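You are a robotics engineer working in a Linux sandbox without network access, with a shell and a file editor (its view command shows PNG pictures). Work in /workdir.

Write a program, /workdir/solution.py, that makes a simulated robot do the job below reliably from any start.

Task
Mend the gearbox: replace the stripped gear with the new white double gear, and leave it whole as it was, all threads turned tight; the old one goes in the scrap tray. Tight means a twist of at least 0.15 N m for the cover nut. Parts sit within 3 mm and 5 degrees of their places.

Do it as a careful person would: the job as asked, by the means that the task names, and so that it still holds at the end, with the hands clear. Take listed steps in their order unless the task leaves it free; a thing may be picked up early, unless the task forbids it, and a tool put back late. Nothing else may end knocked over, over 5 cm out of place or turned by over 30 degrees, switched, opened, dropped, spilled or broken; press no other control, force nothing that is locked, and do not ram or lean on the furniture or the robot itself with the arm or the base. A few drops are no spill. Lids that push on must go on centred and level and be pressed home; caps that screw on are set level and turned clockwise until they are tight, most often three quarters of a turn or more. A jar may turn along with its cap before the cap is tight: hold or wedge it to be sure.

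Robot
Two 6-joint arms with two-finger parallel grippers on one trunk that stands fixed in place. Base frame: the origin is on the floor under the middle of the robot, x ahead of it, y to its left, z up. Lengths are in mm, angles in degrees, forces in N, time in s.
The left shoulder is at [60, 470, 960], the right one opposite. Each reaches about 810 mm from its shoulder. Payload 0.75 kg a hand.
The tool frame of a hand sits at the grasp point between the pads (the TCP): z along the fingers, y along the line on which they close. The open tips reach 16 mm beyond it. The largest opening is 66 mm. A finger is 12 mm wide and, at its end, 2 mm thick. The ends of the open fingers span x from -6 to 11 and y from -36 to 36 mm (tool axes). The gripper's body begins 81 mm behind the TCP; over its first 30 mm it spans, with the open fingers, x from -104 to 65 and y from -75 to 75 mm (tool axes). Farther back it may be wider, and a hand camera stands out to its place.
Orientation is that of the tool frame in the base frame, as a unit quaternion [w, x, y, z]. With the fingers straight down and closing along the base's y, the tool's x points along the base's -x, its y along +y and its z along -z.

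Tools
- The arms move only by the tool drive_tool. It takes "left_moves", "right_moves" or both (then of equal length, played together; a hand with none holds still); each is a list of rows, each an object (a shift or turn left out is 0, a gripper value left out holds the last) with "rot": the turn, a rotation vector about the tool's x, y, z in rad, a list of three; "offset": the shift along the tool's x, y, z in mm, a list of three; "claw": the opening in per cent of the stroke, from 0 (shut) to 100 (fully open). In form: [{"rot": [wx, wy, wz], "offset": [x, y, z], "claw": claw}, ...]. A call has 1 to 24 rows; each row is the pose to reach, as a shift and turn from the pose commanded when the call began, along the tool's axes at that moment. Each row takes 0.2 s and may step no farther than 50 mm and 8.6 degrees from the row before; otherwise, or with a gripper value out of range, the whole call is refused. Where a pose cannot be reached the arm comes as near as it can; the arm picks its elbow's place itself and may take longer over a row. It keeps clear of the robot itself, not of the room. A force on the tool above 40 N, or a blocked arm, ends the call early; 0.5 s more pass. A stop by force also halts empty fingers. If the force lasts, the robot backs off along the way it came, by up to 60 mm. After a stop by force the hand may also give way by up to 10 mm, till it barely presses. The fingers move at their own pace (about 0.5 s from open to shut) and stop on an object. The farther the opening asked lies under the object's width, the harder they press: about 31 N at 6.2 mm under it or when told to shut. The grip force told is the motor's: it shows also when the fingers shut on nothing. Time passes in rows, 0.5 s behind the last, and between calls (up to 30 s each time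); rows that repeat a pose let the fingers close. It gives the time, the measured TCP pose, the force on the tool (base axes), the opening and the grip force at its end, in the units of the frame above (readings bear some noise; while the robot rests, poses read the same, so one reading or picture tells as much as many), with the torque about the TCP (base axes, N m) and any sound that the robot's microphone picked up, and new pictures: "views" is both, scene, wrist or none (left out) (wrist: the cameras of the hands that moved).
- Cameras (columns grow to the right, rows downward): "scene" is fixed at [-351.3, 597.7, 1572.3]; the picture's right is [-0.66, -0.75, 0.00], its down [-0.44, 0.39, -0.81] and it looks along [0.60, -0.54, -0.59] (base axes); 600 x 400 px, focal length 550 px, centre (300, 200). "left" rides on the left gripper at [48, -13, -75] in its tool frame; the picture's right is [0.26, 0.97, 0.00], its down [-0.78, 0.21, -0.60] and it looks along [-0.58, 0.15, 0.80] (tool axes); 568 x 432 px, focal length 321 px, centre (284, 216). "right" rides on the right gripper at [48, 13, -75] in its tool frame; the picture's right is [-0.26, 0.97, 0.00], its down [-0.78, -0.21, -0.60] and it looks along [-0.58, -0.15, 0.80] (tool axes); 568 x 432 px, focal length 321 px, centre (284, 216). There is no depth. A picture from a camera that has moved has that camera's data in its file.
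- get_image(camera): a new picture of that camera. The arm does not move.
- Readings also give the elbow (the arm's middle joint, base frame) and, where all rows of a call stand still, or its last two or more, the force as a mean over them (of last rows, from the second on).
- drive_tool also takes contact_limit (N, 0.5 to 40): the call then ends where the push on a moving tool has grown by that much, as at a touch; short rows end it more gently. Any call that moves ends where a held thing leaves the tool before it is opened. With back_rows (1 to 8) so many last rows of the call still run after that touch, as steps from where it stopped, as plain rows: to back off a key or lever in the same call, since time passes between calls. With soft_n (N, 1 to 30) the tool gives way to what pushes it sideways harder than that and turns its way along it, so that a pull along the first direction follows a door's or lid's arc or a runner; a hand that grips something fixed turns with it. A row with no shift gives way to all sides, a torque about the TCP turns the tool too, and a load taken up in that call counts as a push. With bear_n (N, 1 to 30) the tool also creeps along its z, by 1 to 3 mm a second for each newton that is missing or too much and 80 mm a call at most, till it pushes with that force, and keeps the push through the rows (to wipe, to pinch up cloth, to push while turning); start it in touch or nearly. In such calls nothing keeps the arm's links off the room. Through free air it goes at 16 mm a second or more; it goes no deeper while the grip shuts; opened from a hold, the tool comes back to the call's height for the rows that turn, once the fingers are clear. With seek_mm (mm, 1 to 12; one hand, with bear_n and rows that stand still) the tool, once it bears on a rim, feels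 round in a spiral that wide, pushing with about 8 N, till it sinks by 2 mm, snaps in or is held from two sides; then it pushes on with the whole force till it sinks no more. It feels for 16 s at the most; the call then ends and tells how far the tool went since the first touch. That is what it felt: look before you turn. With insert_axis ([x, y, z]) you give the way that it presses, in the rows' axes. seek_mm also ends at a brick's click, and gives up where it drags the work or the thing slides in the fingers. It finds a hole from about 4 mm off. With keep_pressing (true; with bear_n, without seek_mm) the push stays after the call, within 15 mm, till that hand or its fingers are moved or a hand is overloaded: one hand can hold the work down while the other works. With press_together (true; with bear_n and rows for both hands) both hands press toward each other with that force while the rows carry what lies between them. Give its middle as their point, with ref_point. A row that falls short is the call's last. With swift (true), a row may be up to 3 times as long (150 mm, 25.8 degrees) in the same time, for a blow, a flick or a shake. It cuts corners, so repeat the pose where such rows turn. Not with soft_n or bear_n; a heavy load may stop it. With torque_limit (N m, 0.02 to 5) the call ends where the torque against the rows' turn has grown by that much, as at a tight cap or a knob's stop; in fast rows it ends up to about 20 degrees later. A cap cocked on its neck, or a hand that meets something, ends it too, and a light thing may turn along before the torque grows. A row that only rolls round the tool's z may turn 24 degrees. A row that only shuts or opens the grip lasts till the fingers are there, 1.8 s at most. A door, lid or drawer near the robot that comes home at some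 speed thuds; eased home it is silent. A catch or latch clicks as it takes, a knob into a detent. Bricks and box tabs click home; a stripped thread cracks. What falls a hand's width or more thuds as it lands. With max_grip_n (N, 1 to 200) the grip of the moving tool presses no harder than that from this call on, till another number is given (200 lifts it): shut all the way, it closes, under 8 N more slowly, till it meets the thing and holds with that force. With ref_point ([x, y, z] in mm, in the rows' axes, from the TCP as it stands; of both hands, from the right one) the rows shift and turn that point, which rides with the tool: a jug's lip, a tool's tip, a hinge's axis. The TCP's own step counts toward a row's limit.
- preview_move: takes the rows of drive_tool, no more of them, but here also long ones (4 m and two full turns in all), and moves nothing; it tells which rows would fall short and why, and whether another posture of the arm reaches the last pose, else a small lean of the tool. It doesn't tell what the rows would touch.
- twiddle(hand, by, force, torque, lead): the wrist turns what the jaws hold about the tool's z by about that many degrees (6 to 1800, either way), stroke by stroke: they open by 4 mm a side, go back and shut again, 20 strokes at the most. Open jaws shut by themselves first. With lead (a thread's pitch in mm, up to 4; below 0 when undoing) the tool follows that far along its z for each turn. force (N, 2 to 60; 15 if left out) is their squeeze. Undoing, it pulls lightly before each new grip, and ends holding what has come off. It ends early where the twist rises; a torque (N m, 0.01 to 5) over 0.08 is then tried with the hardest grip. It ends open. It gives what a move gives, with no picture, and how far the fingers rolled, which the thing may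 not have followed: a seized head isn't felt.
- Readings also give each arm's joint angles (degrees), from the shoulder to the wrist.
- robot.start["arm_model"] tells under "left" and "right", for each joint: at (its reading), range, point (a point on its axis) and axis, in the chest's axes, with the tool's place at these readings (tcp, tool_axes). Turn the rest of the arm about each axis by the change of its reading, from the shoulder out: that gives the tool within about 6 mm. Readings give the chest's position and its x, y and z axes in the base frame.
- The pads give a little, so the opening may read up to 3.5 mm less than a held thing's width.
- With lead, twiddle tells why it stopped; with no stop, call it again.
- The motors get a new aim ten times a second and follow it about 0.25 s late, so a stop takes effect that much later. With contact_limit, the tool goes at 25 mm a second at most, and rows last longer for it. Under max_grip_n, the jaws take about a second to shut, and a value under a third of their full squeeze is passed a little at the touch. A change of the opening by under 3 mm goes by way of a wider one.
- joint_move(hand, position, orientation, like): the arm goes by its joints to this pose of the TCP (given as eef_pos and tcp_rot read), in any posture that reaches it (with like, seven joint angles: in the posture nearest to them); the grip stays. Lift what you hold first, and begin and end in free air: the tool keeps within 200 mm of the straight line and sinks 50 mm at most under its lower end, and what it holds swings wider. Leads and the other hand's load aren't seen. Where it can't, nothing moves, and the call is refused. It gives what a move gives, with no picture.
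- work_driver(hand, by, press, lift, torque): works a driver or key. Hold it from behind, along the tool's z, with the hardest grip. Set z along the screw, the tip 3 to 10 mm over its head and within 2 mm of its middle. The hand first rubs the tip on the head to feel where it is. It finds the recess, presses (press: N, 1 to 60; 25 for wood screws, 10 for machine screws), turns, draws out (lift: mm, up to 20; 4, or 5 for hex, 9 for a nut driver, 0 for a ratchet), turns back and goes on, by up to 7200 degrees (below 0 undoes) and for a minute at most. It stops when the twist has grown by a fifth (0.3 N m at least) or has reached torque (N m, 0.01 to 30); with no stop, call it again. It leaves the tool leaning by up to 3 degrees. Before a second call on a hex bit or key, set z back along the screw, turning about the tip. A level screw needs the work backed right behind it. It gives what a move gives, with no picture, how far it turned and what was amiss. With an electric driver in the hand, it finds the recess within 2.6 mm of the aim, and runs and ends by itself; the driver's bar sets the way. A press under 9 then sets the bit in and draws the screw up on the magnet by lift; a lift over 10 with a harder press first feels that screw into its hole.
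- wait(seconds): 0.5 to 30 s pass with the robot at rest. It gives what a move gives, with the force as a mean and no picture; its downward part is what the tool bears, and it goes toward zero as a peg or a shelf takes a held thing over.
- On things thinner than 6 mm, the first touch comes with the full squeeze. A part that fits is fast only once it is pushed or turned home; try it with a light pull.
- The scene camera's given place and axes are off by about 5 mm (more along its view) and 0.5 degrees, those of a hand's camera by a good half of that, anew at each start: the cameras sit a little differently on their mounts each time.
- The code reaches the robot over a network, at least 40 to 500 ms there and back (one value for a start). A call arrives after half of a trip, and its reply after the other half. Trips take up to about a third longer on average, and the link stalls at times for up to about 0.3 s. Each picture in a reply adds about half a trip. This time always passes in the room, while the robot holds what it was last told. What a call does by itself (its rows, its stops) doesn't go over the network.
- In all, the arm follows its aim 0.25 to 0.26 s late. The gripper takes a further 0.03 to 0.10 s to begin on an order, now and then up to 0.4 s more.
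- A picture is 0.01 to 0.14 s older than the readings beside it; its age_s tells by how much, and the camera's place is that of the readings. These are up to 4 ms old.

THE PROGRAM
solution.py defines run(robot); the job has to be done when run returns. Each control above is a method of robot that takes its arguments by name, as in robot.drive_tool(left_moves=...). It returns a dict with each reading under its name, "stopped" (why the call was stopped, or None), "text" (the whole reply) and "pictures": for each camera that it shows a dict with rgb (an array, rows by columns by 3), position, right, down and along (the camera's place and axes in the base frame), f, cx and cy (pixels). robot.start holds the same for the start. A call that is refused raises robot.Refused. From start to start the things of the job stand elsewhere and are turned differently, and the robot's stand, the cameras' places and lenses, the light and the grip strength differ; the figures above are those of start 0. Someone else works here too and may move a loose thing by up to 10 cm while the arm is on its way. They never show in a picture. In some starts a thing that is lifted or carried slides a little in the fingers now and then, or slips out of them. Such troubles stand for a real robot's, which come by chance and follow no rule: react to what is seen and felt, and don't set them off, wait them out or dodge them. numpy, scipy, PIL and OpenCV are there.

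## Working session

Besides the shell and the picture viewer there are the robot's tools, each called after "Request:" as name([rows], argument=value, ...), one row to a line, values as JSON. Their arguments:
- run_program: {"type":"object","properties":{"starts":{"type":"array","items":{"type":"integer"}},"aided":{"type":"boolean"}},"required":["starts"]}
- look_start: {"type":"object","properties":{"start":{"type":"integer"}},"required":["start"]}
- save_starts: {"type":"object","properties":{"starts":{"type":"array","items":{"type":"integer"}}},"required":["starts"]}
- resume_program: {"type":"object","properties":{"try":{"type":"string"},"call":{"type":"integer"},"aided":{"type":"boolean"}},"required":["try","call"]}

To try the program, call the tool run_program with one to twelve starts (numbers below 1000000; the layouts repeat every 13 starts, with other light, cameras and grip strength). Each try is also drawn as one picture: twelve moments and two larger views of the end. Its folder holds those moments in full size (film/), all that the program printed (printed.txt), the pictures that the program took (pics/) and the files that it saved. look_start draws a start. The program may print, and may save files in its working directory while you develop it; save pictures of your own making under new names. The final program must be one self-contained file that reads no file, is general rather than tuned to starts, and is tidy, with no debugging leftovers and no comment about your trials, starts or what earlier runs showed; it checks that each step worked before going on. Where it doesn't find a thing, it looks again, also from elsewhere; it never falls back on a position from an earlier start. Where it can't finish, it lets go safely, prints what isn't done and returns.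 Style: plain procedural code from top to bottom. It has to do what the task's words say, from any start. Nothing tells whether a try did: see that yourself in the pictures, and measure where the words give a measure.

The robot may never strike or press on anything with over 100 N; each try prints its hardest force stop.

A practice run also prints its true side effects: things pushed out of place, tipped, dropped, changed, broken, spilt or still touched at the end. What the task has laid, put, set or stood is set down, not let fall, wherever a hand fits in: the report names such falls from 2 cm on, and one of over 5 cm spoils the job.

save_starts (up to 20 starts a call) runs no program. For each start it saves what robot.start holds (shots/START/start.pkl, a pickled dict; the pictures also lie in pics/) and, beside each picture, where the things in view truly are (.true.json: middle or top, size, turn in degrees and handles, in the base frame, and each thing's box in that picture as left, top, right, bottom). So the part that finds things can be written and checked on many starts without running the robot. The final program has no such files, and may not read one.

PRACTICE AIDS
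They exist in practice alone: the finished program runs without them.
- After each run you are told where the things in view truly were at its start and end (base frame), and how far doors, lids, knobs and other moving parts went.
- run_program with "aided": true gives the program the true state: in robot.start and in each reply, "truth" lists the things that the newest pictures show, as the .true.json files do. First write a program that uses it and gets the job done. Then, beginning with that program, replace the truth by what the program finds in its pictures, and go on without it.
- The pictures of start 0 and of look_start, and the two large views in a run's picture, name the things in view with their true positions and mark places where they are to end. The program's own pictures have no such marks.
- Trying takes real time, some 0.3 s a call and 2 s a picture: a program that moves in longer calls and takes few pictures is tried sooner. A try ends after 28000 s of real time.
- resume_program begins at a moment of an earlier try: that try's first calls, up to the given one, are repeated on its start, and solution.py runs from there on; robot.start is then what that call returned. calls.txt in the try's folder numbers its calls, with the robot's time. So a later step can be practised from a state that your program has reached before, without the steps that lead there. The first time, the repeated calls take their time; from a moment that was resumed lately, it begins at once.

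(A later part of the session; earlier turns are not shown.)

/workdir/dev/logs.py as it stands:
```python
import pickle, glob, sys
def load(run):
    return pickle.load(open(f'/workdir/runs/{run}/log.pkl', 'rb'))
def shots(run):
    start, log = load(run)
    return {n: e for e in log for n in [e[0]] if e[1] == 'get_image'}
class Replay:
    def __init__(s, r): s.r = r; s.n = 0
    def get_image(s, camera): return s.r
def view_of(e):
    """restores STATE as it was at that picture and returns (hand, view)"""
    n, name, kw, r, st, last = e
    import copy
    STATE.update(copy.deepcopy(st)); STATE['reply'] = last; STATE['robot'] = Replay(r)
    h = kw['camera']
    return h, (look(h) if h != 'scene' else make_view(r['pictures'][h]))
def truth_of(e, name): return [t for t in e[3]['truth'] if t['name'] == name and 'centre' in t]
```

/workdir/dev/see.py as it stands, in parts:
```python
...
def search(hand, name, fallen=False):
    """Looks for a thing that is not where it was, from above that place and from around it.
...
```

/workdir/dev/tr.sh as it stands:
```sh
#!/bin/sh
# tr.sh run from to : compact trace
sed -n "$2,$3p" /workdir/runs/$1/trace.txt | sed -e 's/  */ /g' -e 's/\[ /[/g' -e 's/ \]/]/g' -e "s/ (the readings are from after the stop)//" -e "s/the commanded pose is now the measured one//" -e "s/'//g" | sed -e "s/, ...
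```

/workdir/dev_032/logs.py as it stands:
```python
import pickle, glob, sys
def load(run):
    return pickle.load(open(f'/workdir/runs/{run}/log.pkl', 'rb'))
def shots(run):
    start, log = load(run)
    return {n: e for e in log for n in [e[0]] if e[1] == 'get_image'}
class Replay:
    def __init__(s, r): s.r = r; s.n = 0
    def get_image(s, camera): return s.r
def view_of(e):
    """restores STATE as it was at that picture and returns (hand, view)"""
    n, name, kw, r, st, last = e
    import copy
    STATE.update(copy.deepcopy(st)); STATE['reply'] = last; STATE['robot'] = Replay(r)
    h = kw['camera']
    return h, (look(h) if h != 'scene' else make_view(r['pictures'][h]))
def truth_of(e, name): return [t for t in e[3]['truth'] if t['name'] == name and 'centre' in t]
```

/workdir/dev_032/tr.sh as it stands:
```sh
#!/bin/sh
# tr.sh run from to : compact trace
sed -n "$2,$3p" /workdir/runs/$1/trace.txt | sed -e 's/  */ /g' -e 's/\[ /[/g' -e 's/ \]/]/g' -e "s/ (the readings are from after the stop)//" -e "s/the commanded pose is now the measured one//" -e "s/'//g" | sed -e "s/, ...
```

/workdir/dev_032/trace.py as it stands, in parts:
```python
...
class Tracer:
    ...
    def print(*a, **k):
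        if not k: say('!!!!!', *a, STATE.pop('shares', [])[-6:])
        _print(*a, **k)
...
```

View /tmp/a.png

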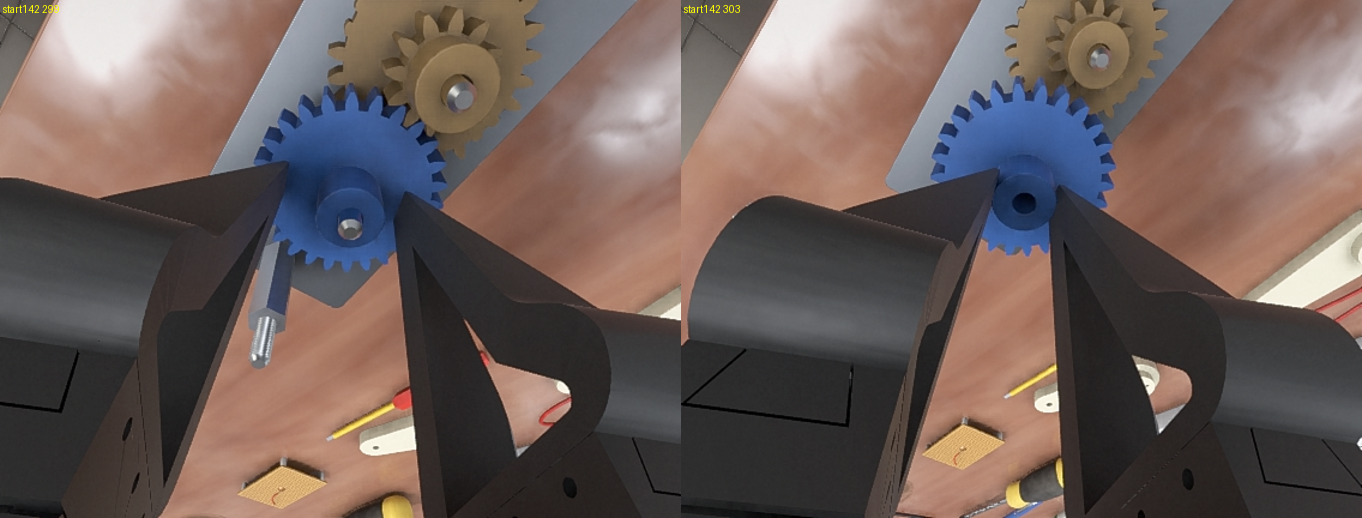

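```bash
cd /workdir; dev/tr.sh 033_start141 264 312 200; echo; dev/tr.sh 033_start143 223 256 200
```

```text
----- inject blue gear row 11 of 15 zone 3 rel [20.5 48.6 99.5]
234 t=335 r send<travel [371.3 -140.6 880.6] off [1.4 -5.1 -6.8] F [5.7, 5.4, 0.0] 0.01 w 65.5 0.1 roll 58.0 
 truth frame 387 -111 769 y-120 t0; inion 408 -73 772 y-119 t0; gear 574 -123 737 y71 t0; gear 501 -183 732 y-91 t180; cover 317 -315 724 y-108 t0; r nut 490 -281 727 y152 t0; r nut 388 -299 727 y-157
!!!!! Once more: the blue gear was let go [bl 0.81]
----- recover blue gear [366.9 -140.6 720.]
237 t=338 r send<lift [370.5 -138.5 918.] off [-0.5 -4.1 -9.3] F [-0.1, 0.3, -4.1] 0.0 w 65.5 0.1 roll 58.0 
238 t=341 r send<travel [361.1 -141.4 883.9] off [1.1 0.1 8.2] F [1.0, 0.5, 2.2] 0.01 w 65.5 0.2 roll -0.5 
 #239 gearbox [381.3 -106.8 764.3] -118.2 [ge 0.78] T(387 -111 769 y-120 t0) 
240 t=343 r send<travel [338.3 -170.9 932.5] off [1.1 0.5 10.7] F [0.6, 1.2, 3.0] 0.0 w 65.5 0.2 roll -0.7 
243 t=352 r send<travel [451.8 -199.5 929.6] off [-2.7 1.3 9.2] F [1.1, 0.4, 1.7] -0.02 w 65.5 0.1 roll -0.8 
245 t=355 r send<travel [276. -175.1 930.5] off [0.9 0.9 9.7] F [0.9, 0.6, 2.3] 0.0 w 65.5 0.0 roll -1.1 
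248 t=363 r send<travel [425.4 -166.4 931.1] off [1.6 1.9 10.8] F [0.6, 0.6, 1.7] -0.01 w 65.5 0.2 roll -0.9 
 #249 blue gear [499.9 -176.4 726.] -0.1 [bl 0.64, bl 0.63] T(501 -183 732 y-91 t180) 
 fitted [stripped gear] {left nut: 6.0, right nut: 6.0} None
 truth frame 387 -111 769 y-120 t0; inion 408 -73 772 y-119 t0; gear 574 -123 737 y71 t0; gear 501 -183 732 y-91 t180; cover 317 -315 724 y-108 t0; r nut 490 -281 727 y152 t0; r nut 388 -299 727 y-157
250 t=373 r send<travel [499.7 -174.8 812.] off [-1.1 1.8 11.9] F [1.0, 1.1, 2.4] 0.04 w 32.5 0.0 roll -0.3 
 #251 blue gear [496.9 -178.7 726.] 0.0 [bl 0.25, bl 0.16] T(501 -183 732 y-91 t180) 
252 t=375 r send<lower [500.5 -176.9 777.] off [-0.1 1.9 10.9] F [-0.5, 0.5, 2.3] -0.01 w 32.5 0.0 roll -0.4 
 #253 blue gear [496.9 -178.5 726.] 0.1 [bl 0.17, bl 0.24] T(501 -183 732 y-91 t180) 
254 t=376 r send<lower [500. -177.7 759.5] off [0.5 1. 14.4] F [-7.3, -4.3, 8.4] 0.03 w 32.5 0.1 roll -0.5 
255 t=377 r send<relax [501.2 -176.7 759.9] off [-3.4 -1.2 -0.7] F [-2.9, -0.8, -0.4] 0.01 w 32.5 0.0 roll -0.5 
 #256 blue gear [499.4 -176.9 726.] 0.2 [bl 0.20, bl 0.09] T(503 -181 732 y-91 t180) 
257 t=378 r send<sink [502.2 -176.7 759.3] off [2.4 1.8 13.3] F [-6.8, -4.6, 6.3] -0.04 w 32.5 0.1 roll -0.6 
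258 t=379 r send<relax [502.3 -176.6 759.3] off [-2.2 -1.1 -1.1] F [-0.5, 0.3, 0.4] 0.01 w 32.5 0.0 roll -0.6 
259 t=380 r send<sink [502.5 -176.6 759.2] off [2.7 2. 13.3] F [4.7, 2.7, 12.5] 0.02 w 32.5 0.0 roll -0.6 
260 t=381 r send<relax [502.5 -176.5 759.3] off [-2. -1. -1.] F [1.2, 0.6, 4.4] 0.03 w 32.5 0.0 roll -0.6 
261 t=382 r send<sink [502.7 -176.4 759.3] off [2.9 2.2 13.5] F [-8.2, -5.3, 8.3] -0.03 w 32.5 0.1 roll -0.6 
262 t=383 r send<relax [502.7 -176.4 759.3] off [-1.8 -0.9 -1.2] F [1.9, 0.5, 1.1] -0.02 w 32.5 0.0 roll -0.6 
263 t=384 r send<sink [503.2 -176.5 759.4] off [3.4 2.1 13.5] F [-4.9, -2.4, 8.0] 0.03 w 32.5 0.0 roll -0.6 
264 t=385 r send<relax [503.8 -175.9 760.2] off [-0.8 -0.4 -0.4] F [-1.5, -0.9, 0.6] -0.01 w 32.5 0.0 roll -0.7 
265 t=386 r send<sink [503.9 -176.1 759.3] off [4.1 2.4 13.3] F [-3.4, -2.4, 4.7] -0.02 w 32.5 0.0 roll -0.7 
266 t=387 r send<sink [504. -176.1 759.2] off [5.1 3. 15.8] F [5.9, 4.1, 13.5] -0.03 w 32.5 0.2 roll -0.7 
267 t=388 r send<relax [504. -176.1 759.3] off [0.3 -0.1 1.3] F [3.9, 3.1, 5.3] -0.05 w 32.5 0.1 roll -0.7 
268 t=389 r send<sink [503.9 -176.1 759.3] off [5. 3. 15.8] F [-4.4, -4.0, 7.8] 0.04 w 32.5 0.0 roll -0.7 
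269 t=389 r send<relax [503.9 -176. 759.3] off [0.1 -0. 1.2] F [-0.4, -0.4, 4.1] -0.02 w 32.5 0.1 roll -0.7 
 settled True [0.8 1.5 -3.9] -> [-1.9 0.8 -3.3] slant 0.5 swing -0.0
270 t=390 r send<set_claw [504. -176.2 759.4] off [0.2 -0.2 1.3] F [-1.4, -0.6, -1.0] -0.02 w 0.0 25.6 roll -0.7 
271 t=391 r send<set_claw [504.1 -176.3 759.4] off [0.3 -0.3 1.3] F [-1.6, -1.0, 0.8] 0.0 w 32.9 0.1 roll -0.7 
272 t=393 r send<lift [502.8 -176.7 787.2] off [-5.5 -3.6 -15.6] F [0.0, 0.3, -2.8] 0.0 w 32.9 0.1 roll -0.8 
!!!!! Once more: the fingers missed the blue gear []
273 t=395 r send<travel [502.2 -177.7 807.1] off [0.2 -0.6 9.4] F [-3.4, -1.8, 1.2] 0.01 w 32.9 0.1 roll -0.4 
275 t=397 r send<lift [504. -175.5 837.8] off [-4.3 -2.4 -16.6] F [-0.9, -0.6, -3.2] -0.02 w 32.9 0.2 roll -0.6 
276 t=399 r send<travel [464. -199.4 922.1] off [-0.4 0.2 1.5] F [3.8, 3.2, 0.6] -0.01 w 66.1 0.1 roll -0.7 
279 t=401 r send<travel [446.9 -181.1 928.9] off [1.6 0. 0.5] F [3.6, 2.9, 1.1] -0.04 w 66.1 0.0 roll -0.7 
281 t=403 r send<travel [395.3 -204.6 933.7] off [0.3 -1.6 4.2] F [3.2, 1.3, 2.2] 0.0 w 66.1 0.0 roll -0.6 
 #282 blue gear [488.2 -154.1 726.] 4.2 [bl 0.33, bl 0.24] T(490 -162 732 y-87 t180) 
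!!!!! Once more: the blue gear is not where it was []
283 t=406 r send<travel [492. -150.8 820.2] off [1.7 -0.2 13.4] F [1.5, 2.4, 1.8] 0.03 w 32.9 0.1 roll -0.9 
 #284 blue gear [485.9 -157.9 726.] 4.2 [bl 0.18, bl 0.17] T(490 -162 732 y-87 t180) 

----- inject blue gear row 6 of 16 zone 5 rel [-141.6 -26.2 99.6]
199 t=312 l send<travel [466.5 253.3 878.1] off [-3.7 -0.8 -13.3] F [7.6, -3.5, -1.2] 0.03 w 65.9 0.0 roll -7.7 
 truth frame 439 47 769 y-103 t0; inion 449 90 772 y-103 t0; gear 389 -131 737 y9 t0; gear 450 230 736 y75 t180; cover 367 154 738 y179 t138; r nut 374 223 727 y-111 t0; r nut 435 -186 727 y-133 t0; g
!!!!! Once more: the blue gear was let go []
----- recover blue gear [463. 254.9 720.]
202 t=315 l send<lift [466.4 256.1 911.3] off [-4.7 2.5 -17.3] F [0.3, 0.7, -3.8] 0.01 w 65.9 0.2 roll -7.5 
203 t=317 l send<travel [430.2 272.1 932.5] off [2.3 -0.8 5.] F [1.1, 0.2, 1.9] 0.03 w 65.9 0.0 roll -3.2 
206 t=326 l send<travel [406.2 257.3 937.2] off [1.2 -1.5 8.1] F [0.9, -0.2, 2.4] 0.04 w 65.9 0.0 roll -3.2 
 #207 blue gear [457.5 224.8 726.] -5.2 [bl 0.28, bl 0.25] T(450 230 736 y75 t180) 
 fitted [stripped gear] {left nut: 6.0, right nut: 6.0} None
 truth frame 439 47 769 y-103 t0; inion 449 90 772 y-103 t0; gear 389 -131 737 y9 t0; gear 450 230 736 y75 t180; cover 367 154 738 y179 t138; r nut 374 223 727 y-111 t0; r nut 435 -186 727 y-133 t0; g
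208 t=328 l send<travel [429.3 242.3 907.2] off [1.1 -1.4 7.8] F [1.0, -1.8, 2.5] 0.04 w 65.9 0.0 roll -3.1 
 #209 blue gear [457.1 226.5 726.] -5.3 [bl 0.26, bl 0.22] T(450 230 736 y75 t180) 
 truth frame 439 47 769 y-103 t0; inion 449 90 772 y-103 t0; gear 389 -131 737 y9 t0; gear 450 230 736 y75 t180; cover 367 154 738 y179 t138; r nut 374 223 727 y-111 t0; r nut 435 -186 727 y-133 t0; g
===== refit blue gear
210 t=330 l send<travel [452.5 228.3 811.9] off [-2.2 -0.4 8.2] F [1.0, -1.6, 1.7] 0.06 w 33.0 0.1 roll -5.2 
 #211 blue gear [457.5 226.2 726.] -5.9 [bl 0.22, bl 0.14] T(450 230 736 y75 t180) 
212 t=332 l send<lower [453.5 228. 773.4] off [-6.8 1.8 3.] F [-5.6, 2.9, 2.1] 0.02 w 33.0 0.0 roll -5.1 
 #213 blue gear [458.3 225.9 726.] -6.1 [bl 0.10, bl 0.19] T(450 230 736 y75 t180) 
214 t=333 l send<lower [465.7 221.8 765.3] off [-1.3 -1.1 11.6] F [-8.2, 3.3, 13.8] -0.02 w 33.0 0.2 roll -5.2 
215 t=334 l send<relax [467. 221. 765.6] off [-6.9 2.3 -7.6] F [-2.4, 0.9, 2.1] -0.01 w 33.0 0.2 roll -5.2 
 #216 blue gear [469.6 219.6 726.] -20.0 [bl 0.26, bl 0.00] T(461 224 736 y75 t180) 
!!!!! Once more: the blue gear is not where it was []
217 t=336 l send<travel [473.2 217.5 814.7] off [-1.8 -1.1 6.2] F [1.9, -0.9, 1.4] 0.04 w 33.0 0.0 roll -4.3 
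 #218 blue gear [468.1 222. 726.] -20.0 [bl 0.38, bl 0.21] T(461 224 736 y74 t180) 
219 t=338 l send<lower [471.1 221.6 779.1] off [0.6 -1.2 6.7] F [1.9, -1.3, 2.0] 0.01 w 33.0 0.0 roll -4.6 
 #220 blue gear [468.7 221. 726.] -20.2 [bl 0.18, bl 0.20] T(461 224 736 y74 t180) 
221 t=340 l send<lower [472. 221.3 765.4] off [2. 0.3 15.5] F [-8.4, 6.1, 17.0] 0.0 w 33.1 0.6 roll -5.3 
222 t=340 l send<relax [473.4 220.6 765.4] off [-3.7 3.9 -4.3] F [-1.6, -0.3, 5.6] -0.03 w 33.1 0.4 roll -5.3 
224 t=343 l send<lift [473.9 220.8 795.5] off [-7.4 6.7 -17.4] F [1.5, 0.2, -4.0] -0.03 w 33.0 0.0 roll -5.6 
225 t=345 l send<travel [431.4 245.1 929.9] off [-0.8 1. 6.5] F [1.8, 0.1, 2.3] -0.01 w 65.9 0.1 roll -3.3 
 #226 blue gear [472.5 218.4 726.] -5.3 [bl 0.20, bl 0.22] T(466 222 736 y75 t180) 
!!!!! Once more: the blue gear is not where it was []
227 t=348 l send<travel [470.4 217.5 815.4] off [-1.6 -0.7 10.4] F [1.7, -0.6, 1.9] -0.02 w 33.0 0.1 roll -4.5 
```

```bash
cd /workdir; dev/tr.sh 033_start149 197 302 190 | grep -v 'send<\(relax\|sink\|nudge\)'
```

```text
----- inject cover row 3 of 19 zone 4 rel [-63.3 16.6 98.6]
170 t=262 l send<travel [381.7 143. 865.8] off [-4.9 -2.1 -10.7] F [6.0, -6.7, -0.2] -0.02 w 65.7 0.0 roll 12.5 
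 truth frame 394 34 769 y-69 t0; inion 378 75 772 y-69 t0; gear 319 -145 737 y126 t0; gear 405 4 789 y-69 t0; cover 442 108 739 y-42 t169; r nut 288 195 727 y-99 t0; r nut 398 -152 727 y-96 
!!!!! Once more: the cover was let go []
----- recover cover [379.2 146.7 720.]
173 t=265 l send<lift [381.3 145.8 897.2] off [-6.2 1.5 -15.8] F [-0.9, 0.7, -3.9] -0.01 w 65.7 0.1 roll 12.4 
174 t=267 l send<travel [350.2 176.1 929.9] off [-1.8 -2.5 5.7] F [0.7, -1.2, 2.3] -0.03 w 65.7 0.1 roll 1.1 
 #175 cover [538.4 34.3 806.3] -97.3 [co 0.82, co 0.82] T(442 108 739 y-42 t169) 
 fitted [blue gear, stripped gear] {left nut: 6.0, right nut: 6.0} None
 truth frame 394 34 769 y-69 t0; inion 378 75 772 y-69 t0; gear 319 -145 737 y126 t0; gear 405 4 789 y-69 t0; cover 442 108 739 y-42 t169; r nut 288 195 727 y-99 t0; r nut 398 -152 727 y-96 
176 t=277 l send<travel [478.9 88.6 973.1] off [-3. -1.2 5.7] F [1.8, -1.4, 3.5] -0.01 w 65.7 0.0 roll 1.0 
178 t=279 l send<travel [481.6 86.3 919.6] off [-2.3 -1.6 5.9] F [2.6, -1.7, 3.4] -0.03 w 65.7 0.1 roll 0.7 
181 t=282 l send<travel [422.9 117.4 922.3] off [-1.1 -0.4 -4.4] F [5.6, -3.9, 1.5] 0.03 w 65.7 0.1 roll 0.7 
 #182 cover [446.7 89.6 726.] -42.7 [co 0.24, co 0.33] T(442 108 739 y-42 t169) 
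183 t=283 l send<travel [422.8 113.7 911.2] off [-1.5 0.6 -0.7] F [4.3, -2.3, 1.7] 0.04 w 65.7 0.0 roll 0.8 
 #184 cover [442.1 94.6 726.] -43.0 [co 0.67] T(442 108 739 y-42 t169) 
 truth frame 394 34 769 y-69 t0; inion 378 75 772 y-69 t0; gear 319 -145 737 y126 t0; gear 405 4 789 y-69 t0; cover 442 108 739 y-42 t169; r nut 288 195 727 y-99 t0; r nut 398 -152 727 y-96 
===== remove blue gear
185 t=286 l send<travel [406.9 -14.8 865.6] off [-2.4 0.3 2.9] F [-0.3, 2.4, 1.3] -0.01 w 32.5 0.0 roll 0.3 
 #186 gearbox [395.6 17.7 764.9] -69.5 [ge 0.84] T(394 34 769 y-69 t0) 
187 t=287 l send<lower [407.9 -16.1 829.8] off [-3. -1.1 4.3] F [0.0, -0.7, 2.0] 0.04 w 32.5 0.2 roll 0.4 
 #188 gearbox [395.1 18.3 764.3] -69.5 [ge 0.78] T(394 34 769 y-69 t0) 
189 t=288 l send<lower [407.8 -15.6 805.7] off [-3.3 -2.5 4.1] F [1.3, -1.7, 1.5] 0.04 w 32.5 0.0 roll 0.4 
 #191 gearbox [395. 17.9 765.1] -69.6 [ge 0.77] T(394 34 769 y-69 t0) 
192 t=290 l send<set_claw [408.2 -13.4 805.7] off [-5. 2.4 -9.4] F [-5.8, 8.8, 0.7] -0.01 w 16.7 33.5 roll 0.4 
193 t=292 l send<lift [409.2 -14.6 846.4] off [-6.2 4.3 -27.4] F [-1.3, 2.0, -4.4] 0.02 w 16.7 32.6 roll 0.5 
 #194 gearbox [395.1 18. 765.7] -69.4 [ge 0.89, ge 0.87] T(394 34 769 y-69 t0) grip [2.3 0.2 28.4] rel [1.2 1.3 40.8] tilt [0.7 -0.9] H(406 3 830 y-69 t0)
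195 t=297 l send<travel [386.9 328. 785.4] off [1. -3.4 6.2] F [2.0, -0.7, 1.5] -0.01 w 16.7 32.9 roll 2.6 
197 t=300 l send<touch_down [383.7 329.5 745.8] off [0. 0. 0.] F [-0.2, 0.7, -1.0] 0.05 w 16.7 33.4 roll 2.6 stopped in row 9 (left hand): the force on the tool changed by as much as was ask
199 t=301 l send<set_claw [384.3 329.7 746.] off [-0.4 0.6 -1.5] F [0.3, 0.0, -1.0] 0.07 w 32.9 0.0 roll 2.5 
200 t=303 l send<lift [385.4 328.3 784.7] off [-4.8 1.4 -7.9] F [-0.8, -0.9, -3.9] -0.01 w 32.9 0.1 roll 2.8 
 #201 blue gear [381.9 332. 720.4] -16.0 [bl 0.80, bl 0.80] T(380 347 732 y-36 t0) 
 truth frame 394 34 769 y-69 t0; inion 378 75 772 y-69 t0; gear 319 -145 737 y126 t0; gear 380 347 732 y-36 t0; cover 442 108 739 y-42 t169; r nut 288 195 727 y-99 t0; r nut 398 -152 727 y-9
===== refit blue gear
202 t=305 l send<travel [385.2 332.4 807.6] off [3.6 -2.7 8.2] F [1.6, -1.7, 3.2] 0.0 w 32.9 0.0 roll 1.8 
 #203 blue gear [381.7 332.3 720.] -16.0 [bl 0.81] T(380 347 732 y-36 t0) 
204 t=306 l send<lower [384. 332.6 771.8] off [4.2 -1.6 7.8] F [2.8, -1.7, 2.8] 0.03 w 32.9 0.0 roll 1.2 
 #205 blue gear [381.6 332.1 719.6] -16.0 [bl 0.80] T(380 347 732 y-36 t0) 
206 t=308 l send<lower [381.2 332.5 747.4] off [1.4 -0.1 5.3] F [-1.6, 0.4, 2.6] 0.02 w 32.9 0.0 roll 1.0 
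 #208 blue gear [381.9 331.8 719.2] -16.1 [bl 0.79] T(380 347 732 y-36 t0) 
 settled True [2.6 -1.4 2.] -> [1.2 -0.4 1.9] slant 0.2 swing -0.0
210 t=310 l send<set_claw [384.8 330.1 747.8] off [-2.2 0.7 -2.3] F [0.3, -0.5, -0.4] -0.04 w 16.7 33.1 roll 0.7 
211 t=312 l send<lift [387.3 329.3 782.2] off [-5.2 2. -8.] F [-1.1, -0.1, -4.7] -0.04 w 16.7 33.4 roll 0.7 
----- inject blue gear row 12 of 17 zone 5 rel [-65.9 29.8 98.4]
213 t=316 l send<travel [406.5 25.8 888.2] off [1. 3.3 0.8] F [-6.3, 10.3, -1.6] 0.0 w 65.7 0.0 roll -61.3 
 truth frame 394 34 769 y-69 t0; inion 378 75 772 y-69 t0; gear 319 -145 737 y126 t0; gear 399 123 778 y3 t2; cover 442 108 739 y-42 t169; r nut 288 195 727 y-99 t0; r nut 398 -152 727 y-96 
!!!!! Once more: the blue gear was let go [bl 0.79]
----- recover blue gear [403.9 25.8 720.]
216 t=320 l send<lift [407.4 23.8 918.9] off [0.3 3.3 -22.2] F [-0.4, 3.0, -3.9] 0.0 w 65.7 0.1 roll -61.2 
217 t=322 l send<travel [375.8 58.7 920.6] off [-0.9 -0.4 -4.] F [4.4, -6.7, 2.3] -0.01 w 65.7 0.0 roll 0.1 
 #218 blue gear [400.7 105.7 764.] -4.1 [bl 0.82, bl 0.82] T(399 123 778 y3 t2) 
219 t=333 l send<travel [407.6 105.8 860.3] off [0.9 -1.5 7.5] F [2.2, -1.9, 2.6] -0.01 w 32.9 0.1 roll -26.1 
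 #220 blue gear [400.1 107. 764.] -4.1 [bl 0.83] T(399 123 778 y3 t2) 
221 t=334 l send<lower [405.4 108. 815.5] off [2. -0.8 7.1] F [1.3, -2.0, 2.7] -0.03 w 32.9 0.0 roll -26.9 
 #222 blue gear [400.2 106.9 764.6] -4.2 [bl 0.79] T(399 123 778 y3 t2) 
223 t=335 l send<lower [405.6 108.1 793.1] off [3.7 0.9 5.7] F [-0.1, -0.5, 2.0] 0.03 w 32.9 0.0 roll -27.3 
 #225 blue gear [400.1 106.8 764.8] -4.3 [bl 0.82] T(399 123 778 y3 t2) 
226 t=337 l send<set_claw [404.7 107.8 793.] off [0.2 3.3 -5.7] F [2.9, -2.0, -0.7] 0.0 w 16.7 32.9 roll -27.7 
227 t=339 l send<lift [404. 108.1 824.4] off [-3.5 6.7 -18.] F [-1.8, 1.7, -4.2] 0.01 w 16.7 32.9 roll -27.5 
 fitted [stripped gear] {left nut: 6.0, right nut: 6.0} [bl 0.76]
 truth frame 394 34 769 y-69 t0; inion 378 75 772 y-69 t0; gear 319 -145 737 y126 t0; gear 398 124 810 y3 t1; cover 442 108 739 y-42 t169; r nut 288 195 727 y-99 t0; r nut 398 -152 727 y-96 
229 t=342 l send<travel [407.6 -9.2 876.4] off [1. 3.2 0.2] F [-10.3, 12.8, -2.0] -0.07 w 16.7 33.6 roll -58.5 
 #230 gearbox [395.9 19.3 764.7] -69.6 [bl 0.73, ge 0.78] T(394 34 769 y-69 t0) grip [3.7 0.4 27.4] rel [-2.5 -3.1 72.8] tilt [-0.3 0.5] H(402 6 861 y25 t1)
231 t=343 l send<lower [408.9 -11.1 856.1] off [1.5 0.1 5.2] F [2.1, -3.2, 3.0] -0.01 w 16.7 33.0 roll -58.5 
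 #232 gearbox [395.6 19.3 764.2] -69.7 [bl 0.73, ge 0.74] T(394 34 769 y-69 t0) grip [3.7 0.4 27.5] rel [-0. -2.1 52.9] tilt [-0.1 0.1] H(403 4 840 y25 t1)
233 t=344 l send<lower [410.2 -11. 838.9] off [0.9 -0.6 5.9] F [1.9, -2.0, 2.0] 0.01 w 16.7 32.6 roll -58.8 
 #235 gearbox [395.9 19.2 764.6] -69.7 [bl 0.72, ge 0.71] T(394 34 769 y-69 t0) grip [3.7 0.4 27.4] rel [-0.4 -0.9 31.7] tilt [0.1 0.2] H(405 5 820 y25 t1)
236 t=347 l send<lift [409.7 -9.5 858.2] off [-2.6 5. -26.1] F [-1.0, 1.8, -4.2] -0.04 w 16.7 32.9 roll -58.8 
237 t=348 l send<lower [410.1 -10.5 837.8] off [-0.1 -0.6 5.3] F [-0.9, 0.7, 1.4] 0.0 w 16.7 33.0 roll -58.8 
 settled True [1. 0. 3.2] -> [0.5 0.4 1.8] slant 0.3 swing -0.0
240 t=351 l send<poise [410.6 -10.3 833.1] off [-0.6 0. 1.6] F [-7.4, 9.1, 0.2] 0.03 w 16.7 33.5 roll -58.7 
241 t=355 l send<press_on [410.8 -11.1 820.4] off [-0.4 -0.8 9.6] F [-0.6, -1.0, 3.1] -0.01 w 16.7 32.9 roll -58.5 
 #242 gearbox [395.8 19.1 764.4] -69.7 [bl 0.70, ge 0.73] T(394 34 769 y-69 t0) grip [4. 0.4 27.3] rel [0.3 -0.6 17.2] tilt [-0.7 0.4] H(405 4 805 y25 t1)
243 t=360 l send<press_on [411.5 -11.2 803.7] off [0.3 -0.9 9.6] F [0.6, -1.8, 11.7] -0.11 w 16.7 33.6 roll -57.9 
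 #244 gearbox [396. 19.2 764.3] -69.7 [bl 0.66, ge 0.76] T(394 34 769 y-69 t0) grip [4.3 0.4 26.6] rel [0.6 -0.5 1.3] tilt [-0.4 0.3] H(405 4 789 y21 t1)
246 t=362 l send<set_claw [411.4 -11.1 804.2] off [-2.7 3.1 -7.7] F [-2.8, 3.3, -1.8] 0.0 w 32.9 0.0 roll -58.4 
247 t=363 l send<lift [413.5 -13. 844.1] off [-3. 4.3 -19.7] F [-0.6, 1.1, -3.5] 0.01 w 32.9 0.0 roll -58.4 
 #248 gearbox [396.3 19.2 764.5] -69.6 [ge 0.75] T(394 34 769 y-69 t0) 
 truth frame 394 34 769 y-69 t0; inion 378 75 772 y-110 t0; gear 319 -145 737 y126 t0; gear 405 4 789 y21 t0; cover 442 108 739 y-42 t169; r nut 288 195 727 y-99 t0; r nut 398 -152 727 y-96 
===== refit cover
249 t=364 l send<regain_aim [413.2 -13.1 845.4] off [0. 0. 0.] F [-5.2, 7.8, -0.9] -0.01 w 32.9 0.2 roll -58.4 stopped in row 2 (left hand): the force on the tool changed by as much as was a
250 t=368 l send<travel [482.4 55.3 808.7] off [1.5 -3.7 11.5] F [2.2, -3.2, 2.3] 0.04 w 65.7 0.0 roll -0.8 
 #251 cover [444.2 94.9 724.6] -43.9 [co 0.16, co 0.12] T(442 108 739 y-42 t169) 
252 t=369 l send<lower [484.5 58.3 767.7] off [3.6 -3.5 11.2] F [1.7, -1.8, 1.9] 0.05 w 65.7 0.1 roll 0.4 
254 t=372 l send<lift [484.2 59.3 796.2] off [-3.8 4.1 -20.1] F [-1.4, 1.9, -3.7] -0.04 w 65.7 0.0 roll 0.6 
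255 t=374 l send<travel [412.2 127.4 922.6] off [1.7 -0.3 3.9] F [4.0, -4.4, 1.9] -0.03 w 65.7 0.1 roll 1.1 
258 t=377 l send<travel [421.8 117.5 940.4] off [2.2 0.6 11.1] F [1.8, -1.7, 3.6] -0.02 w 65.7 0.1 roll 1.1 
 #259 cover [441.6 94.5 726.] -42.6 [co 0.33, co 0.25] T(442 108 739 y-42 t169) 
!!!!! Once more: the cover is not where it was []
260 t=380 l send<travel [481.6 56. 802.9] off [3.2 -2.1 11.6] F [3.2, -2.1, 2.3] -0.02 w 65.7 0.0 roll -1.2 
 #261 cover [444. 95.2 725.4] -43.9 [co 0.15, co 0.16] T(442 108 739 y-42 t169) 
262 t=382 l send<lower [480.9 56.3 767.6] off [1.9 -4.2 10.3] F [1.4, -0.7, 1.8] 0.0 w 65.7 0.0 roll -0.6 
264 t=384 l send<lift [481.2 56.5 796.6] off [-4.8 2.7 -20.4] F [-1.9, 2.4, -3.0] 0.01 w 65.7 0.0 roll -0.4 
265 t=386 l send<travel [411.5 127.4 919.5] off [-0.5 -1.2 -0.1] F [5.0, -5.0, 1.0] 0.03 w 65.7 0.0 roll 1.4 
 #266 cover [446.4 89.6 726.] -42.5 [co 0.30, co 0.28] T(442 108 739 y-42 t169) 
!!!!! Once more: the cover is not where it was []
267 t=389 l send<travel [481.9 59.1 813.9] off [3.3 -2.7 11.3] F [2.5, -3.5, 1.2] -0.01 w 65.7 0.0 roll -0.8 
```

```bash
cd /workdir/dev; python - <<'E'
from logs import shots
for s,lo,hi in ((147,128,165),(148,158,185),(149,170,186),(146,240,275),(140,165,200)):
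    S=shots(f'033_start{s}'); print(s,[(k,S[k][2]['camera'][0]) for k in sorted(S) if lo<=k<=hi])
E
dev=1; cd ..; dev/tr.sh 033_start147 156 174 200; dev/tr.sh 033_start148 178 196 200;  dev/tr.sh 033_start146 280 293 220; dev/tr.sh 033_start140 195 238 200 | grep -v 'send<\(relax\|sink\|nudge\)'
```

```text
147 [(128, 'l'), (130, 'l'), (132, 'l'), (135, 'l'), (138, 'l'), (141, 's'), (144, 'l'), (146, 'l'), (149, 'l'), (150, 's'), (152, 'l'), (153, 's'), (155, 'l'), (156, 's'), (158, 'l'), (159, 's'), (161, 'l'), (162, 's'), (164, 'l'), (165, 's')]
148 [(159, 's'), (162, 'l'), (164, 'l'), (166, 'l'), (167, 's'), (169, 'l'), (170, 's'), (172, 'l'), (173, 's'), (175, 'l'), (177, 'l'), (178, 's'), (180, 'l'), (181, 's'), (183, 'l'), (184, 's')]
149 [(172, 's'), (175, 'l'), (177, 'l'), (179, 'l'), (180, 's'), (182, 'l'), (184, 'l'), (186, 'l')]
146 [(244, 'r'), (250, 'r'), (254, 'r'), (257, 'r'), (259, 'r'), (262, 'r'), (265, 'r'), (268, 'r'), (270, 'r'), (273, 'r'), (275, 's')]
140 [(169, 'r'), (172, 's'), (175, 'r'), (177, 'r'), (179, 'r'), (181, 'r'), (184, 'r'), (195, 'r'), (199, 'r')]
----- inject cover row 4 of 24 zone 4 rel [-94. -30.8 99.1]
139 t=234 l send<travel [316.5 345.8 868.3] off [0.1 1.2 -5.] F [4.5, -2.3, -1.3] -0.02 w 65.7 0.0 roll 48.8 
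 truth frame 313 182 769 y-108 t0; inion 327 224 772 y-108 t0; gear 291 -39 737 y156 t0; gear 304 152 789 y-108 t0; cover 255 337 745 y-143 t166; r nut 453 250 727 y-104 t0; r nut 422 149 727 y-116 t0
!!!!! Once more: the cover was let go []
----- recover cover [315.8 347.6 720.]
142 t=238 l send<lift [312.7 348.2 899.5] off [-4.3 3.9 -6.] F [0.2, -0.5, -4.7] -0.04 w 65.7 0.1 roll 48.8 
143 t=241 l send<travel [271.2 364.7 930.2] off [-2.4 0.2 7.2] F [0.9, 1.0, 2.7] 0.02 w 65.7 0.0 roll -4.4 
 #144 cover [476.5 247.6 808.2] 79.2 [co 0.87, co 0.71] T(255 337 745 y-143 t166) 
145 t=250 l send<travel [502.6 288.8 869.5] off [-4.9 2.6 5.2] F [-12.3, 4.3, 0.9] -0.02 w 65.7 0.1 roll 76.7 
147 t=253 l send<lift [506.2 289.1 900.8] off [-1.4 2.9 -17.5] F [9.4, -3.5, -0.7] 0.05 w 65.7 0.2 roll 75.9 
148 t=257 l send<travel [442.9 266.8 929.3] off [-1.5 2. 4.5] F [1.5, -0.6, 2.2] 0.03 w 65.7 0.0 roll -2.0 
151 t=260 l send<travel [372.3 271.2 932.4] off [-0.4 2.9 6.8] F [1.0, -0.7, 2.5] 0.0 w 65.7 0.1 roll -2.5 
154 t=264 l send<travel [528.2 260.1 929.1] off [-0.3 -1.5 5.9] F [2.2, -1.0, 3.0] 0.0 w 65.7 0.0 roll -1.6 
157 t=268 l send<travel [433.1 397.8 931.7] off [-2.6 0.6 7.6] F [2.0, -0.4, 2.4] 0.02 w 65.7 0.0 roll -2.6 
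160 t=272 l send<travel [448.7 136.9 931.] off [1.3 2.3 8.6] F [1.9, -1.8, 3.3] -0.02 w 65.7 0.0 roll -1.4 
163 t=276 l send<travel [369.1 267.7 929.1] off [-0.8 -0.2 7.7] F [-0.1, -1.6, 2.7] 0.04 w 65.7 0.0 roll -2.7 
 fitted [blue gear, stripped gear] {left nut: 6.0, right nut: 6.0} [co 0.23, co 0.20, co 0.16, co 0.21, co 0.29, co 0.21, co 0.21, co 0.43, co 0.46, co 0.44, co 0.37, co 0.26, co 0.31, co 0.33, co 0.3
 truth frame 313 182 769 y-108 t0; inion 327 224 772 y-108 t0; gear 291 -39 737 y156 t0; gear 304 152 789 y-108 t0; cover 255 337 745 y-143 t166; r nut 453 250 727 y-104 t0; r nut 422 149 727 y-116 t0
!!!!! Once more: the cover is nowhere to be seen [co 0.36, co 0.41, co 0.34, co 0.31, co 0.34, co 0.27]
----- inject cover row 2 of 16 zone 4 rel [-30.7 -11.8 99.6]
157 t=269 l send<travel [389.8 100.6 862.8] off [-0.9 0.4 -10.6] F [6.3, -6.8, -1.1] -0.04 w 65.6 0.1 roll 46.8 
 truth frame 405 14 769 y-105 t0; inion 416 56 772 y-105 t0; gear 399 -136 737 y-167 t0; gear 397 -17 789 y-104 t0; cover 356 59 724 y-96 t0; r nut 354 187 727 y-124 t0; r nut 348 -173 727 y-135 t0; g
!!!!! Once more: the cover was let go []
----- recover cover [390. 104.9 720.]
160 t=272 l send<lift [390.8 103.8 892.4] off [-0.4 4.2 -14.9] F [0.7, -2.1, -3.6] 0.0 w 65.6 0.0 roll 46.8 
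161 t=275 l send<travel [363.3 137.6 926.7] off [3.1 0.9 7.] F [1.1, -1.5, 2.4] 0.03 w 65.6 0.1 roll 1.0 
 #162 cover [578.9 9.9 809.3] -95.2 [co 0.83, co 0.91] T(356 59 724 y-96 t0) 
 fitted [blue gear, stripped gear] {left nut: 6.0, right nut: 6.0} None
 truth frame 405 14 769 y-105 t0; inion 416 56 772 y-105 t0; gear 399 -136 737 y-167 t0; gear 397 -17 789 y-104 t0; cover 356 59 724 y-96 t0; r nut 354 187 727 y-124 t0; r nut 348 -173 727 y-135 t0; g
163 t=285 l send<travel [506.1 70.2 971.4] off [-0.1 -0.6 9.9] F [0.5, -0.7, 3.1] -0.01 w 65.6 0.1 roll -0.1 
165 t=287 l send<travel [508.1 73.2 910.] off [0.1 -0.3 7.9] F [1.9, -1.8, 1.2] -0.03 w 65.6 0.0 roll 0.6 
168 t=291 l send<travel [454.3 69.5 905.9] off [-0.1 3.5 -5.7] F [5.7, -5.8, 1.0] -0.02 w 65.6 0.1 roll 0.3 
171 t=294 l send<travel [568.4 82.4 907.1] off [0.6 -0.5 8.8] F [2.1, -0.7, 2.4] -0.02 w 65.6 0.0 roll 0.5 
174 t=298 l send<travel [518.9 35.1 889.4] off [1.5 0.9 4.2] F [3.0, -2.3, 2.4] -0.02 w 65.6 0.2 roll 0.2 
176 t=301 l send<travel [526.1 182.7 911.4] off [-0.1 2.1 -10.] F [8.2, -5.4, 0.2] 0.0 w 65.6 0.0 roll 1.0 
179 t=306 l send<travel [490.3 -22.1 899.9] off [3.8 3.1 9.1] F [1.6, -1.2, 1.9] 0.05 w 65.6 0.0 roll -0.3 
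182 t=309 l send<travel [452. 65. 906.8] off [1.3 2.5 -3.6] F [4.5, -4.9, 0.6] 0.0 w 65.6 0.1 roll -0.1 
!!!!! Once more: the cover is nowhere to be seen [co 0.47, co 0.59, co 0.55, co 0.51, co 0.47, co 0.43]
251 t=432 r send<relax [428.9 -72. 808.6] off [1.1 -3.3 -8.3] F [-2.8, -2.9, 1.2] -0.03 w 17.3 20.7 roll 41.4 
252 t=433 r send<set_claw [429.4 -70.6 807.7] off [1.6 -1.9 -9.2] F [4.8, 4.5, 0.0] 0.05 w 33.1 0.0 roll 41.4 
253 t=435 r send<lift [429.5 -69.6 840.9] off [-0.6 -3.3 -25.] F [-0.2, 1.0, -2.9] 0.03 w 33.1 0.1 roll 41.6 
 #254 gearbox [423.8 -40.9 764.3] -91.5 [ge 0.81] T(433 -40 769 y-88 t0) 
 truth frame 433 -40 769 y-88 t0; inion 431 5 772 y-117 t0; gear 311 -82 737 y-177 t0; gear 434 -71 789 y159 t0; cover 370 -63 724 y-87 t0; r nut 309 76 727 y-103 t0; r nut 322 -148 727 y-108 t0; gear 433 -33 783 y-76 t0
===== refit cover
255 t=437 r send<regain_aim [429.8 -69.6 841.8] off [0. 0. 0.] F [-3.1, -2.7, -0.7] -0.02 w 33.1 0.1 roll 41.6 stopped in row 2 (right hand): the force on the tool changed by as much as was asked; the commanded pose now 
256 t=441 r send<travel [361.5 -99.9 801.] off [2.5 3.3 8.7] F [0.4, 1.1, 2.1] 0.03 w 66.0 0.0 roll -40.5 
 #257 cover [362. -64.1 719.7] -91.3 [co 0.92] T(370 -63 724 y-87 t0) 
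258 t=443 r send<lower [361.5 -100.1 783.4] off [2.9 4.3 29.] F [-16.8, -17.0, 27.9] -0.37 w 62.6 0.1 roll -40.0 
 #259 cover [362.3 -63.9 719.4] -91.3 [co 0.92] T(370 -63 724 y-87 t0) 
260 t=445 r send<lower [360.2 -99.3 783.5] off [0. 0. 0.] F [-5.0, -4.6, 8.3] -0.15 w 63.8 0.0 roll -39.3 stopped in row 2 (right hand): the force on the tool passed its limit at 48 N
!!!!! Once more: the right arm could not go on: stopped in row 2 (right hand): the force on the tool passed its limit at 48 N;  []
261 t=447 r send<travel [361.3 -93. 790.8] off [2.1 1.3 3.7] F [-3.9, -5.2, 2.0] -0.06 w 64.8 0.1 roll -40.1
----- inject cover row 2 of 22 zone 4 rel [27.9 -15.4 99.5]
170 t=292 r send<travel [413.3 -81.1 865.7] off [-1.4 1. -13.9] F [6.0, 7.8, -0.5] 0.02 w 65.9 0.0 roll -63.9 
 truth frame 424 -8 769 y-62 t0; inion 403 30 772 y-62 t0; gear 402 -180 737 y54 t0; gear 439 -37 789 y-62 t0; cover 352 -34 724 y-46 t180; r nut 310 140 727 y-66 t0; r nut 354 -130 727 y-84 t0; gear 
!!!!! Once more: the cover was let go []
----- recover cover [414.4 -85.9 720.]
173 t=297 r send<lift [412.7 -84.3 900.1] off [-2.8 -3.1 -18.1] F [-0.2, 0.2, -3.9] 0.01 w 65.9 0.0 roll -63.7 
174 t=300 r send<travel [384.9 -118.2 928.] off [0.3 -1.7 1.8] F [3.1, 2.6, 1.4] 0.0 w 65.9 0.0 roll -0.2 
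 #175 cover [354.1 -23.8 717.6] -48.3 [co 0.79, co 0.91] T(352 -34 724 y-46 t180) 
176 t=311 r send<travel [321.4 17.2 799.7] off [2.7 -0.3 7.4] F [0.6, 1.4, 2.2] 0.0 w 65.9 0.0 roll -69.8 
 #177 cover [347.9 9. 719.2] -49.0 [co 0.13, co 0.12] T(354 -3 724 y-47 t180) 
178 t=314 r send<travel [309.6 50.4 796.3] off [-0.8 1.1 7.9] F [0.4, 2.5, 2.2] -0.03 w 65.9 0.1 roll -66.8 
 #179 cover [346.4 8.8 718.9] -49.1 [co 0.08, co 0.44] T(354 -3 724 y-47 t180) 
180 t=316 r send<lower [311.7 50.3 762.5] off [-0.8 2.5 8.1] F [1.4, 1.7, 2.3] -0.03 w 65.9 0.1 roll -67.2 
 #181 cover [346. 8.9 719.1] -49.1 [co 0.66] T(354 -3 724 y-47 t180) 
182 t=318 r send<lower [310.8 53.4 746.6] off [-1.4 6.9 14.1] F [-1.9, 3.7, 7.1] 0.18 w 65.9 0.2 roll -67.7 
 #184 cover [345.8 8.8 719.4] -49.1 [co 0.66] T(354 -3 724 y-47 t180) 
 settled True [1.2 -4.2 -3.] -> [1.4 0.9 -0.5] slant 2.1 swing -1.7
193 t=330 r send<set_claw [310. 47.3 741.6] off [-12. 4.1 -3.] F [-6.8, -2.1, -0.5] 0.28 w 43.2 22.1 roll -66.5 
194 t=332 r send<lift [318. 41.6 767.2] off [-6.6 -6.7 -23.7] F [-1.3, 0.3, -3.7] 0.02 w 43.9 0.0 roll -65.9 
 fitted [blue gear, stripped gear] {left nut: 6.0, right nut: 6.0} [co 0.27, co 0.25]
 truth frame 426 -13 769 y-60 t0; inion 404 25 772 y-61 t0; gear 402 -180 737 y54 t0; gear 442 -41 789 y-60 t0; cover 358 -9 724 y-48 t180; r nut 310 140 727 y-66 t0; r nut 354 -130 727 y-84 t0; gear 
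!!!!! Once more: the cover slipped out of the hand [co 0.27, co 0.25]
----- recover cover [356. 3.7 720.]
197 t=337 r send<lift [321. 42.3 803.3] off [-2.9 -6.2 -23.4] F [-1.0, -1.1, -4.1] -0.02 w 0.0 15.3 roll -65.9 
198 t=341 r send<travel [334.2 -34.7 916.2] off [-0.4 -0.3 -4.3] F [2.9, 4.2, 0.4] 0.01 w 65.9 0.1 roll -0.7 
 #199 cover [356.2 1.4 719.2] -50.1 [co 0.76, co 0.92] T(358 -9 724 y-48 t180) 
200 t=352 r send<travel [269.4 -398.5 1003.9] off [-0.8 0.6 -0.2] F [1.4, 1.4, 2.3] 0.02 w 65.9 0.0 roll 17.4 
201 t=356 l send<travel [325.1 39.6 795.3] off [-0.9 -0.4 7.] F [1.1, -1.7, 2.9] 0.05 w 65.9 0.1 roll -10.1 
 #202 cover [354.1 2. 719.9] -49.2 [co 0.94] T(358 -9 724 y-48 t180) 
203 t=358 l send<lower [325.2 37.9 775.4] off [0.9 -0.1 19.1] F [-6.0, 8.6, 22.3] 0.43 w 65.9 0.1 roll -12.0 
 #204 cover [354.3 1.3 719.8] -49.2 [co 0.95] T(358 -9 724 y-48 t180) 
205 t=360 l send<lower [326. 37.1 775.6] off [0. 0. 0.] F [-3.1, 1.7, 4.3] 0.12 w 65.9 0.2 roll -14.0 stopped in row 2 (left hand): the force on the tool passed its limit at 47 N
 fitted [blue gear, stripped gear] {left nut: 6.0, right nut: 6.0} None
 truth frame 426 -13 769 y-60 t0; inion 404 25 772 y-61 t0; gear 402 -180 737 y54 t0; gear 442 -41 789 y-60 t0; cover 358 -9 724 y-48 t180; r nut 310 140 727 y-66 t0; r nut 354 -130 727 y-84 t0; gear 
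!!!!! Once more: the left arm could not go on: stopped in row 2 (left hand): the force on the tool passed its limit at 47 N;  []
```

```bash
cd /workdir; dev/tr.sh 033_start143 195 212 200; dev/tr.sh 033_start141 204 216 200; dev/tr.sh 033_start145 217 230 200; grep -h 'send<\(lower\|travel\)' runs/0{28,29,31}_start*/trace.txt | python -c "
import sys,re
for l in sys.stdin:
    m=re.search(r'F \[([^\]]*)\]',l); f=[float(x) for x in m.group(1).split(',')]
    if f[2]>12: print(re.sub(' +',' ',l.strip())[:150])
"
```

```text
----- inject cover row 4 of 24 zone 4 rel [-90.2 -24.6 99.2]
174 t=264 l send<travel [443.8 201.7 863.6] off [-0.1 3. -13.4] F [7.1, -5.7, -1.4] 0.02 w 65.8 0.0 roll 48.9 
 truth frame 439 47 769 y-103 t0; inion 449 90 772 y-102 t0; gear 389 -131 737 y9 t0; gear 432 15 789 y-103 t0; cover 367 154 738 y179 t137; r nut 374 223 727 y-111 t0; r nut 435 -186 727 y-133 t0; ge
!!!!! Once more: the cover was let go []
----- recover cover [443.3 206. 720.]
177 t=267 l send<lift [441.7 203.8 893.4] off [-2.9 5.6 -18.5] F [0.1, 0.5, -3.7] -0.04 w 65.8 0.1 roll 48.6 
178 t=270 l send<travel [410.5 231.9 930.1] off [-0.4 0.5 5.1] F [1.8, -2.3, 1.2] -0.01 w 65.8 0.0 roll -3.0 
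181 t=280 l send<travel [341.2 234.3 931.4] off [-0.3 1.7 6.5] F [1.8, -0.6, 2.5] 0.02 w 65.8 0.1 roll -4.2 
184 t=289 l send<travel [497.5 222.1 931.6] off [0.6 -2.7 8.] F [1.3, -1.6, 3.0] 0.0 w 65.8 0.0 roll -2.2 
 #185 cover [675.9 93.4 786.6] -100.2 [co 0.53, co 0.50] T(367 154 738 y179 t137) 
 fitted [blue gear, stripped gear] {left nut: 6.0, right nut: 6.0} None
 truth frame 439 47 769 y-103 t0; inion 449 90 772 y-102 t0; gear 389 -131 737 y9 t0; gear 432 15 789 y-103 t0; cover 367 154 738 y179 t137; r nut 374 223 727 y-111 t0; r nut 435 -186 727 y-133 t0; ge
186 t=298 l send<travel [585.2 151. 933.3] off [0.9 -0.7 4.2] F [2.6, -0.6, 2.5] 0.0 w 65.8 0.2 roll -2.5 
 #187 cover [683.3 91.5 790.9] -100.2 [co 0.88] T(367 154 738 y179 t137) 
 truth frame 439 47 769 y-103 t0; inion 449 90 772 y-102 t0; gear 389 -131 737 y9 t0; gear 432 15 789 y-103 t0; cover 367 154 738 y179 t137; r nut 374 223 727 y-111 t0; r nut 435 -186 727 y-133 t0; ge
===== remove blue gear
188 t=301 l send<travel [432.2 19.5 862.4] off [1.5 2.6 4.6] F [1.9, -2.3, 1.9] -0.03 w 32.6 0.0 roll -1.8 
 #189 gearbox [443.3 44.9 764.7] -105.6 [ge 0.81] T(439 47 769 y-103 t0) 
----- inject cover row 4 of 14 zone 4 rel [95.9 12.6 100.]
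179 t=266 r send<travel [330.3 -244.9 867.] off [-2.2 1.9 -8.2] F [4.6, 4.1, -1.5] -0.02 w 65.8 0.1 roll -20.8 
 truth frame 387 -112 769 y-119 t0; inion 409 -73 772 y-119 t0; gear 574 -123 737 y71 t0; gear 372 -139 789 y-119 t0; cover 439 -257 731 y-170 t19; r nut 490 -280 727 y152 t0; r nut 388 -299 727 y-157
!!!!! Once more: the cover was let go []
----- recover cover [328. -248.1 720.]
182 t=269 r send<lift [328.8 -247.4 900.8] off [-4.6 -1.3 -8.9] F [-0.7, 0.2, -3.9] -0.06 w 65.8 0.0 roll -21.2 
183 t=270 r send<travel [293.9 -274.4 932.] off [-1.5 1.1 6.9] F [1.4, -0.3, 2.7] -0.01 w 65.8 0.1 roll -1.0 
 #184 cover [435.4 -251. 727.5] -168.1 [co 0.77, co 0.73] T(439 -257 731 y-170 t19) 
185 t=280 r send<travel [434.9 -229.2 801.2] off [0.6 -0.4 7.9] F [2.3, 0.6, 2.4] -0.05 w 65.8 0.0 roll 36.4 
 #186 cover [435.2 -255.6 726.3] -168.3 [co 0.80] T(439 -257 731 y-170 t19) 
187 t=282 r send<lower [435. -239.9 766.1] off [0.6 1.7 6.4] F [1.0, 0.8, 2.3] -0.07 w 65.8 0.0 roll 38.2 
 #188 cover [434.6 -255.6 726.8] -168.2 [co 0.77] T(439 -257 731 y-170 t19) 
189 t=283 r send<lower [436. -248.9 747.1] off [0.4 1.8 6.2] F [0.1, 3.5, 13.0] -0.07 w 65.5 0.0 roll 38.7 
----- inject cover row 3 of 16 zone 4 rel [-67.2 -13.6 99.6]
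192 t=328 l send<travel [412.4 169.5 865.] off [-1. -1. -12.2] F [6.5, -5.5, -1.0] -0.03 w 65.7 0.0 roll 43.0 
 truth frame 425 38 769 y-99 t0; inion 432 81 772 y-99 t0; gear 397 -133 737 y-80 t0; gear 420 6 789 y-99 t0; cover 472 -163 4 y-45 t180; r nut 379 236 727 y-110 t0; r nut 449 -189 727 y-126 t0; gear 
!!!!! Once more: the cover was let go []
----- recover cover [411.8 172.6 720.]
195 t=332 l send<lift [411.8 170.3 898.4] off [-2.6 0.7 -16.3] F [0.4, -0.3, -3.2] -0.04 w 65.7 0.1 roll 42.8 
196 t=334 l send<travel [377.3 198.5 931.3] off [0.4 -1.5 4.7] F [1.8, -1.9, 2.5] 0.0 w 65.7 0.0 roll -1.7 
199 t=345 l send<travel [358.1 66.5 932.1] off [2.9 -1.2 6.9] F [1.3, -1.1, 2.3] 0.01 w 65.7 0.0 roll -1.1 
201 t=349 l send<travel [311.1 201.4 930.8] off [1.2 -3. 7.6] F [-0.2, -1.2, 3.0] -0.03 w 65.7 0.1 roll -1.7 
204 t=359 l send<travel [357.5 67.6 927.2] off [3.9 -1.5 6.2] F [0.6, 0.0, 1.7] 0.0 w 65.7 0.1 roll -1.2 
206 t=362 l send<travel [463.7 196.2 926.] off [0.7 -1.5 2.1] F [3.0, -1.7, 1.3] 0.02 w 65.7 0.1 roll -0.8 
 #207 cover [662.1 91.6 790.6] 80.9 [co 0.81, co 0.81] 
 fitted [blue gear, stripped gear] {left nut: 6.0, right nut: 6.0} None
 truth frame 425 38 769 y-99 t0; inion 432 81 772 y-99 t0; gear 397 -133 737 y-80 t0; gear 420 6 789 y-99 t0; r nut 379 236 727 y-110 t0; r nut 449 -189 727 y-126 t0; gear 427 43 783 y-99 t0; tray 490
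```

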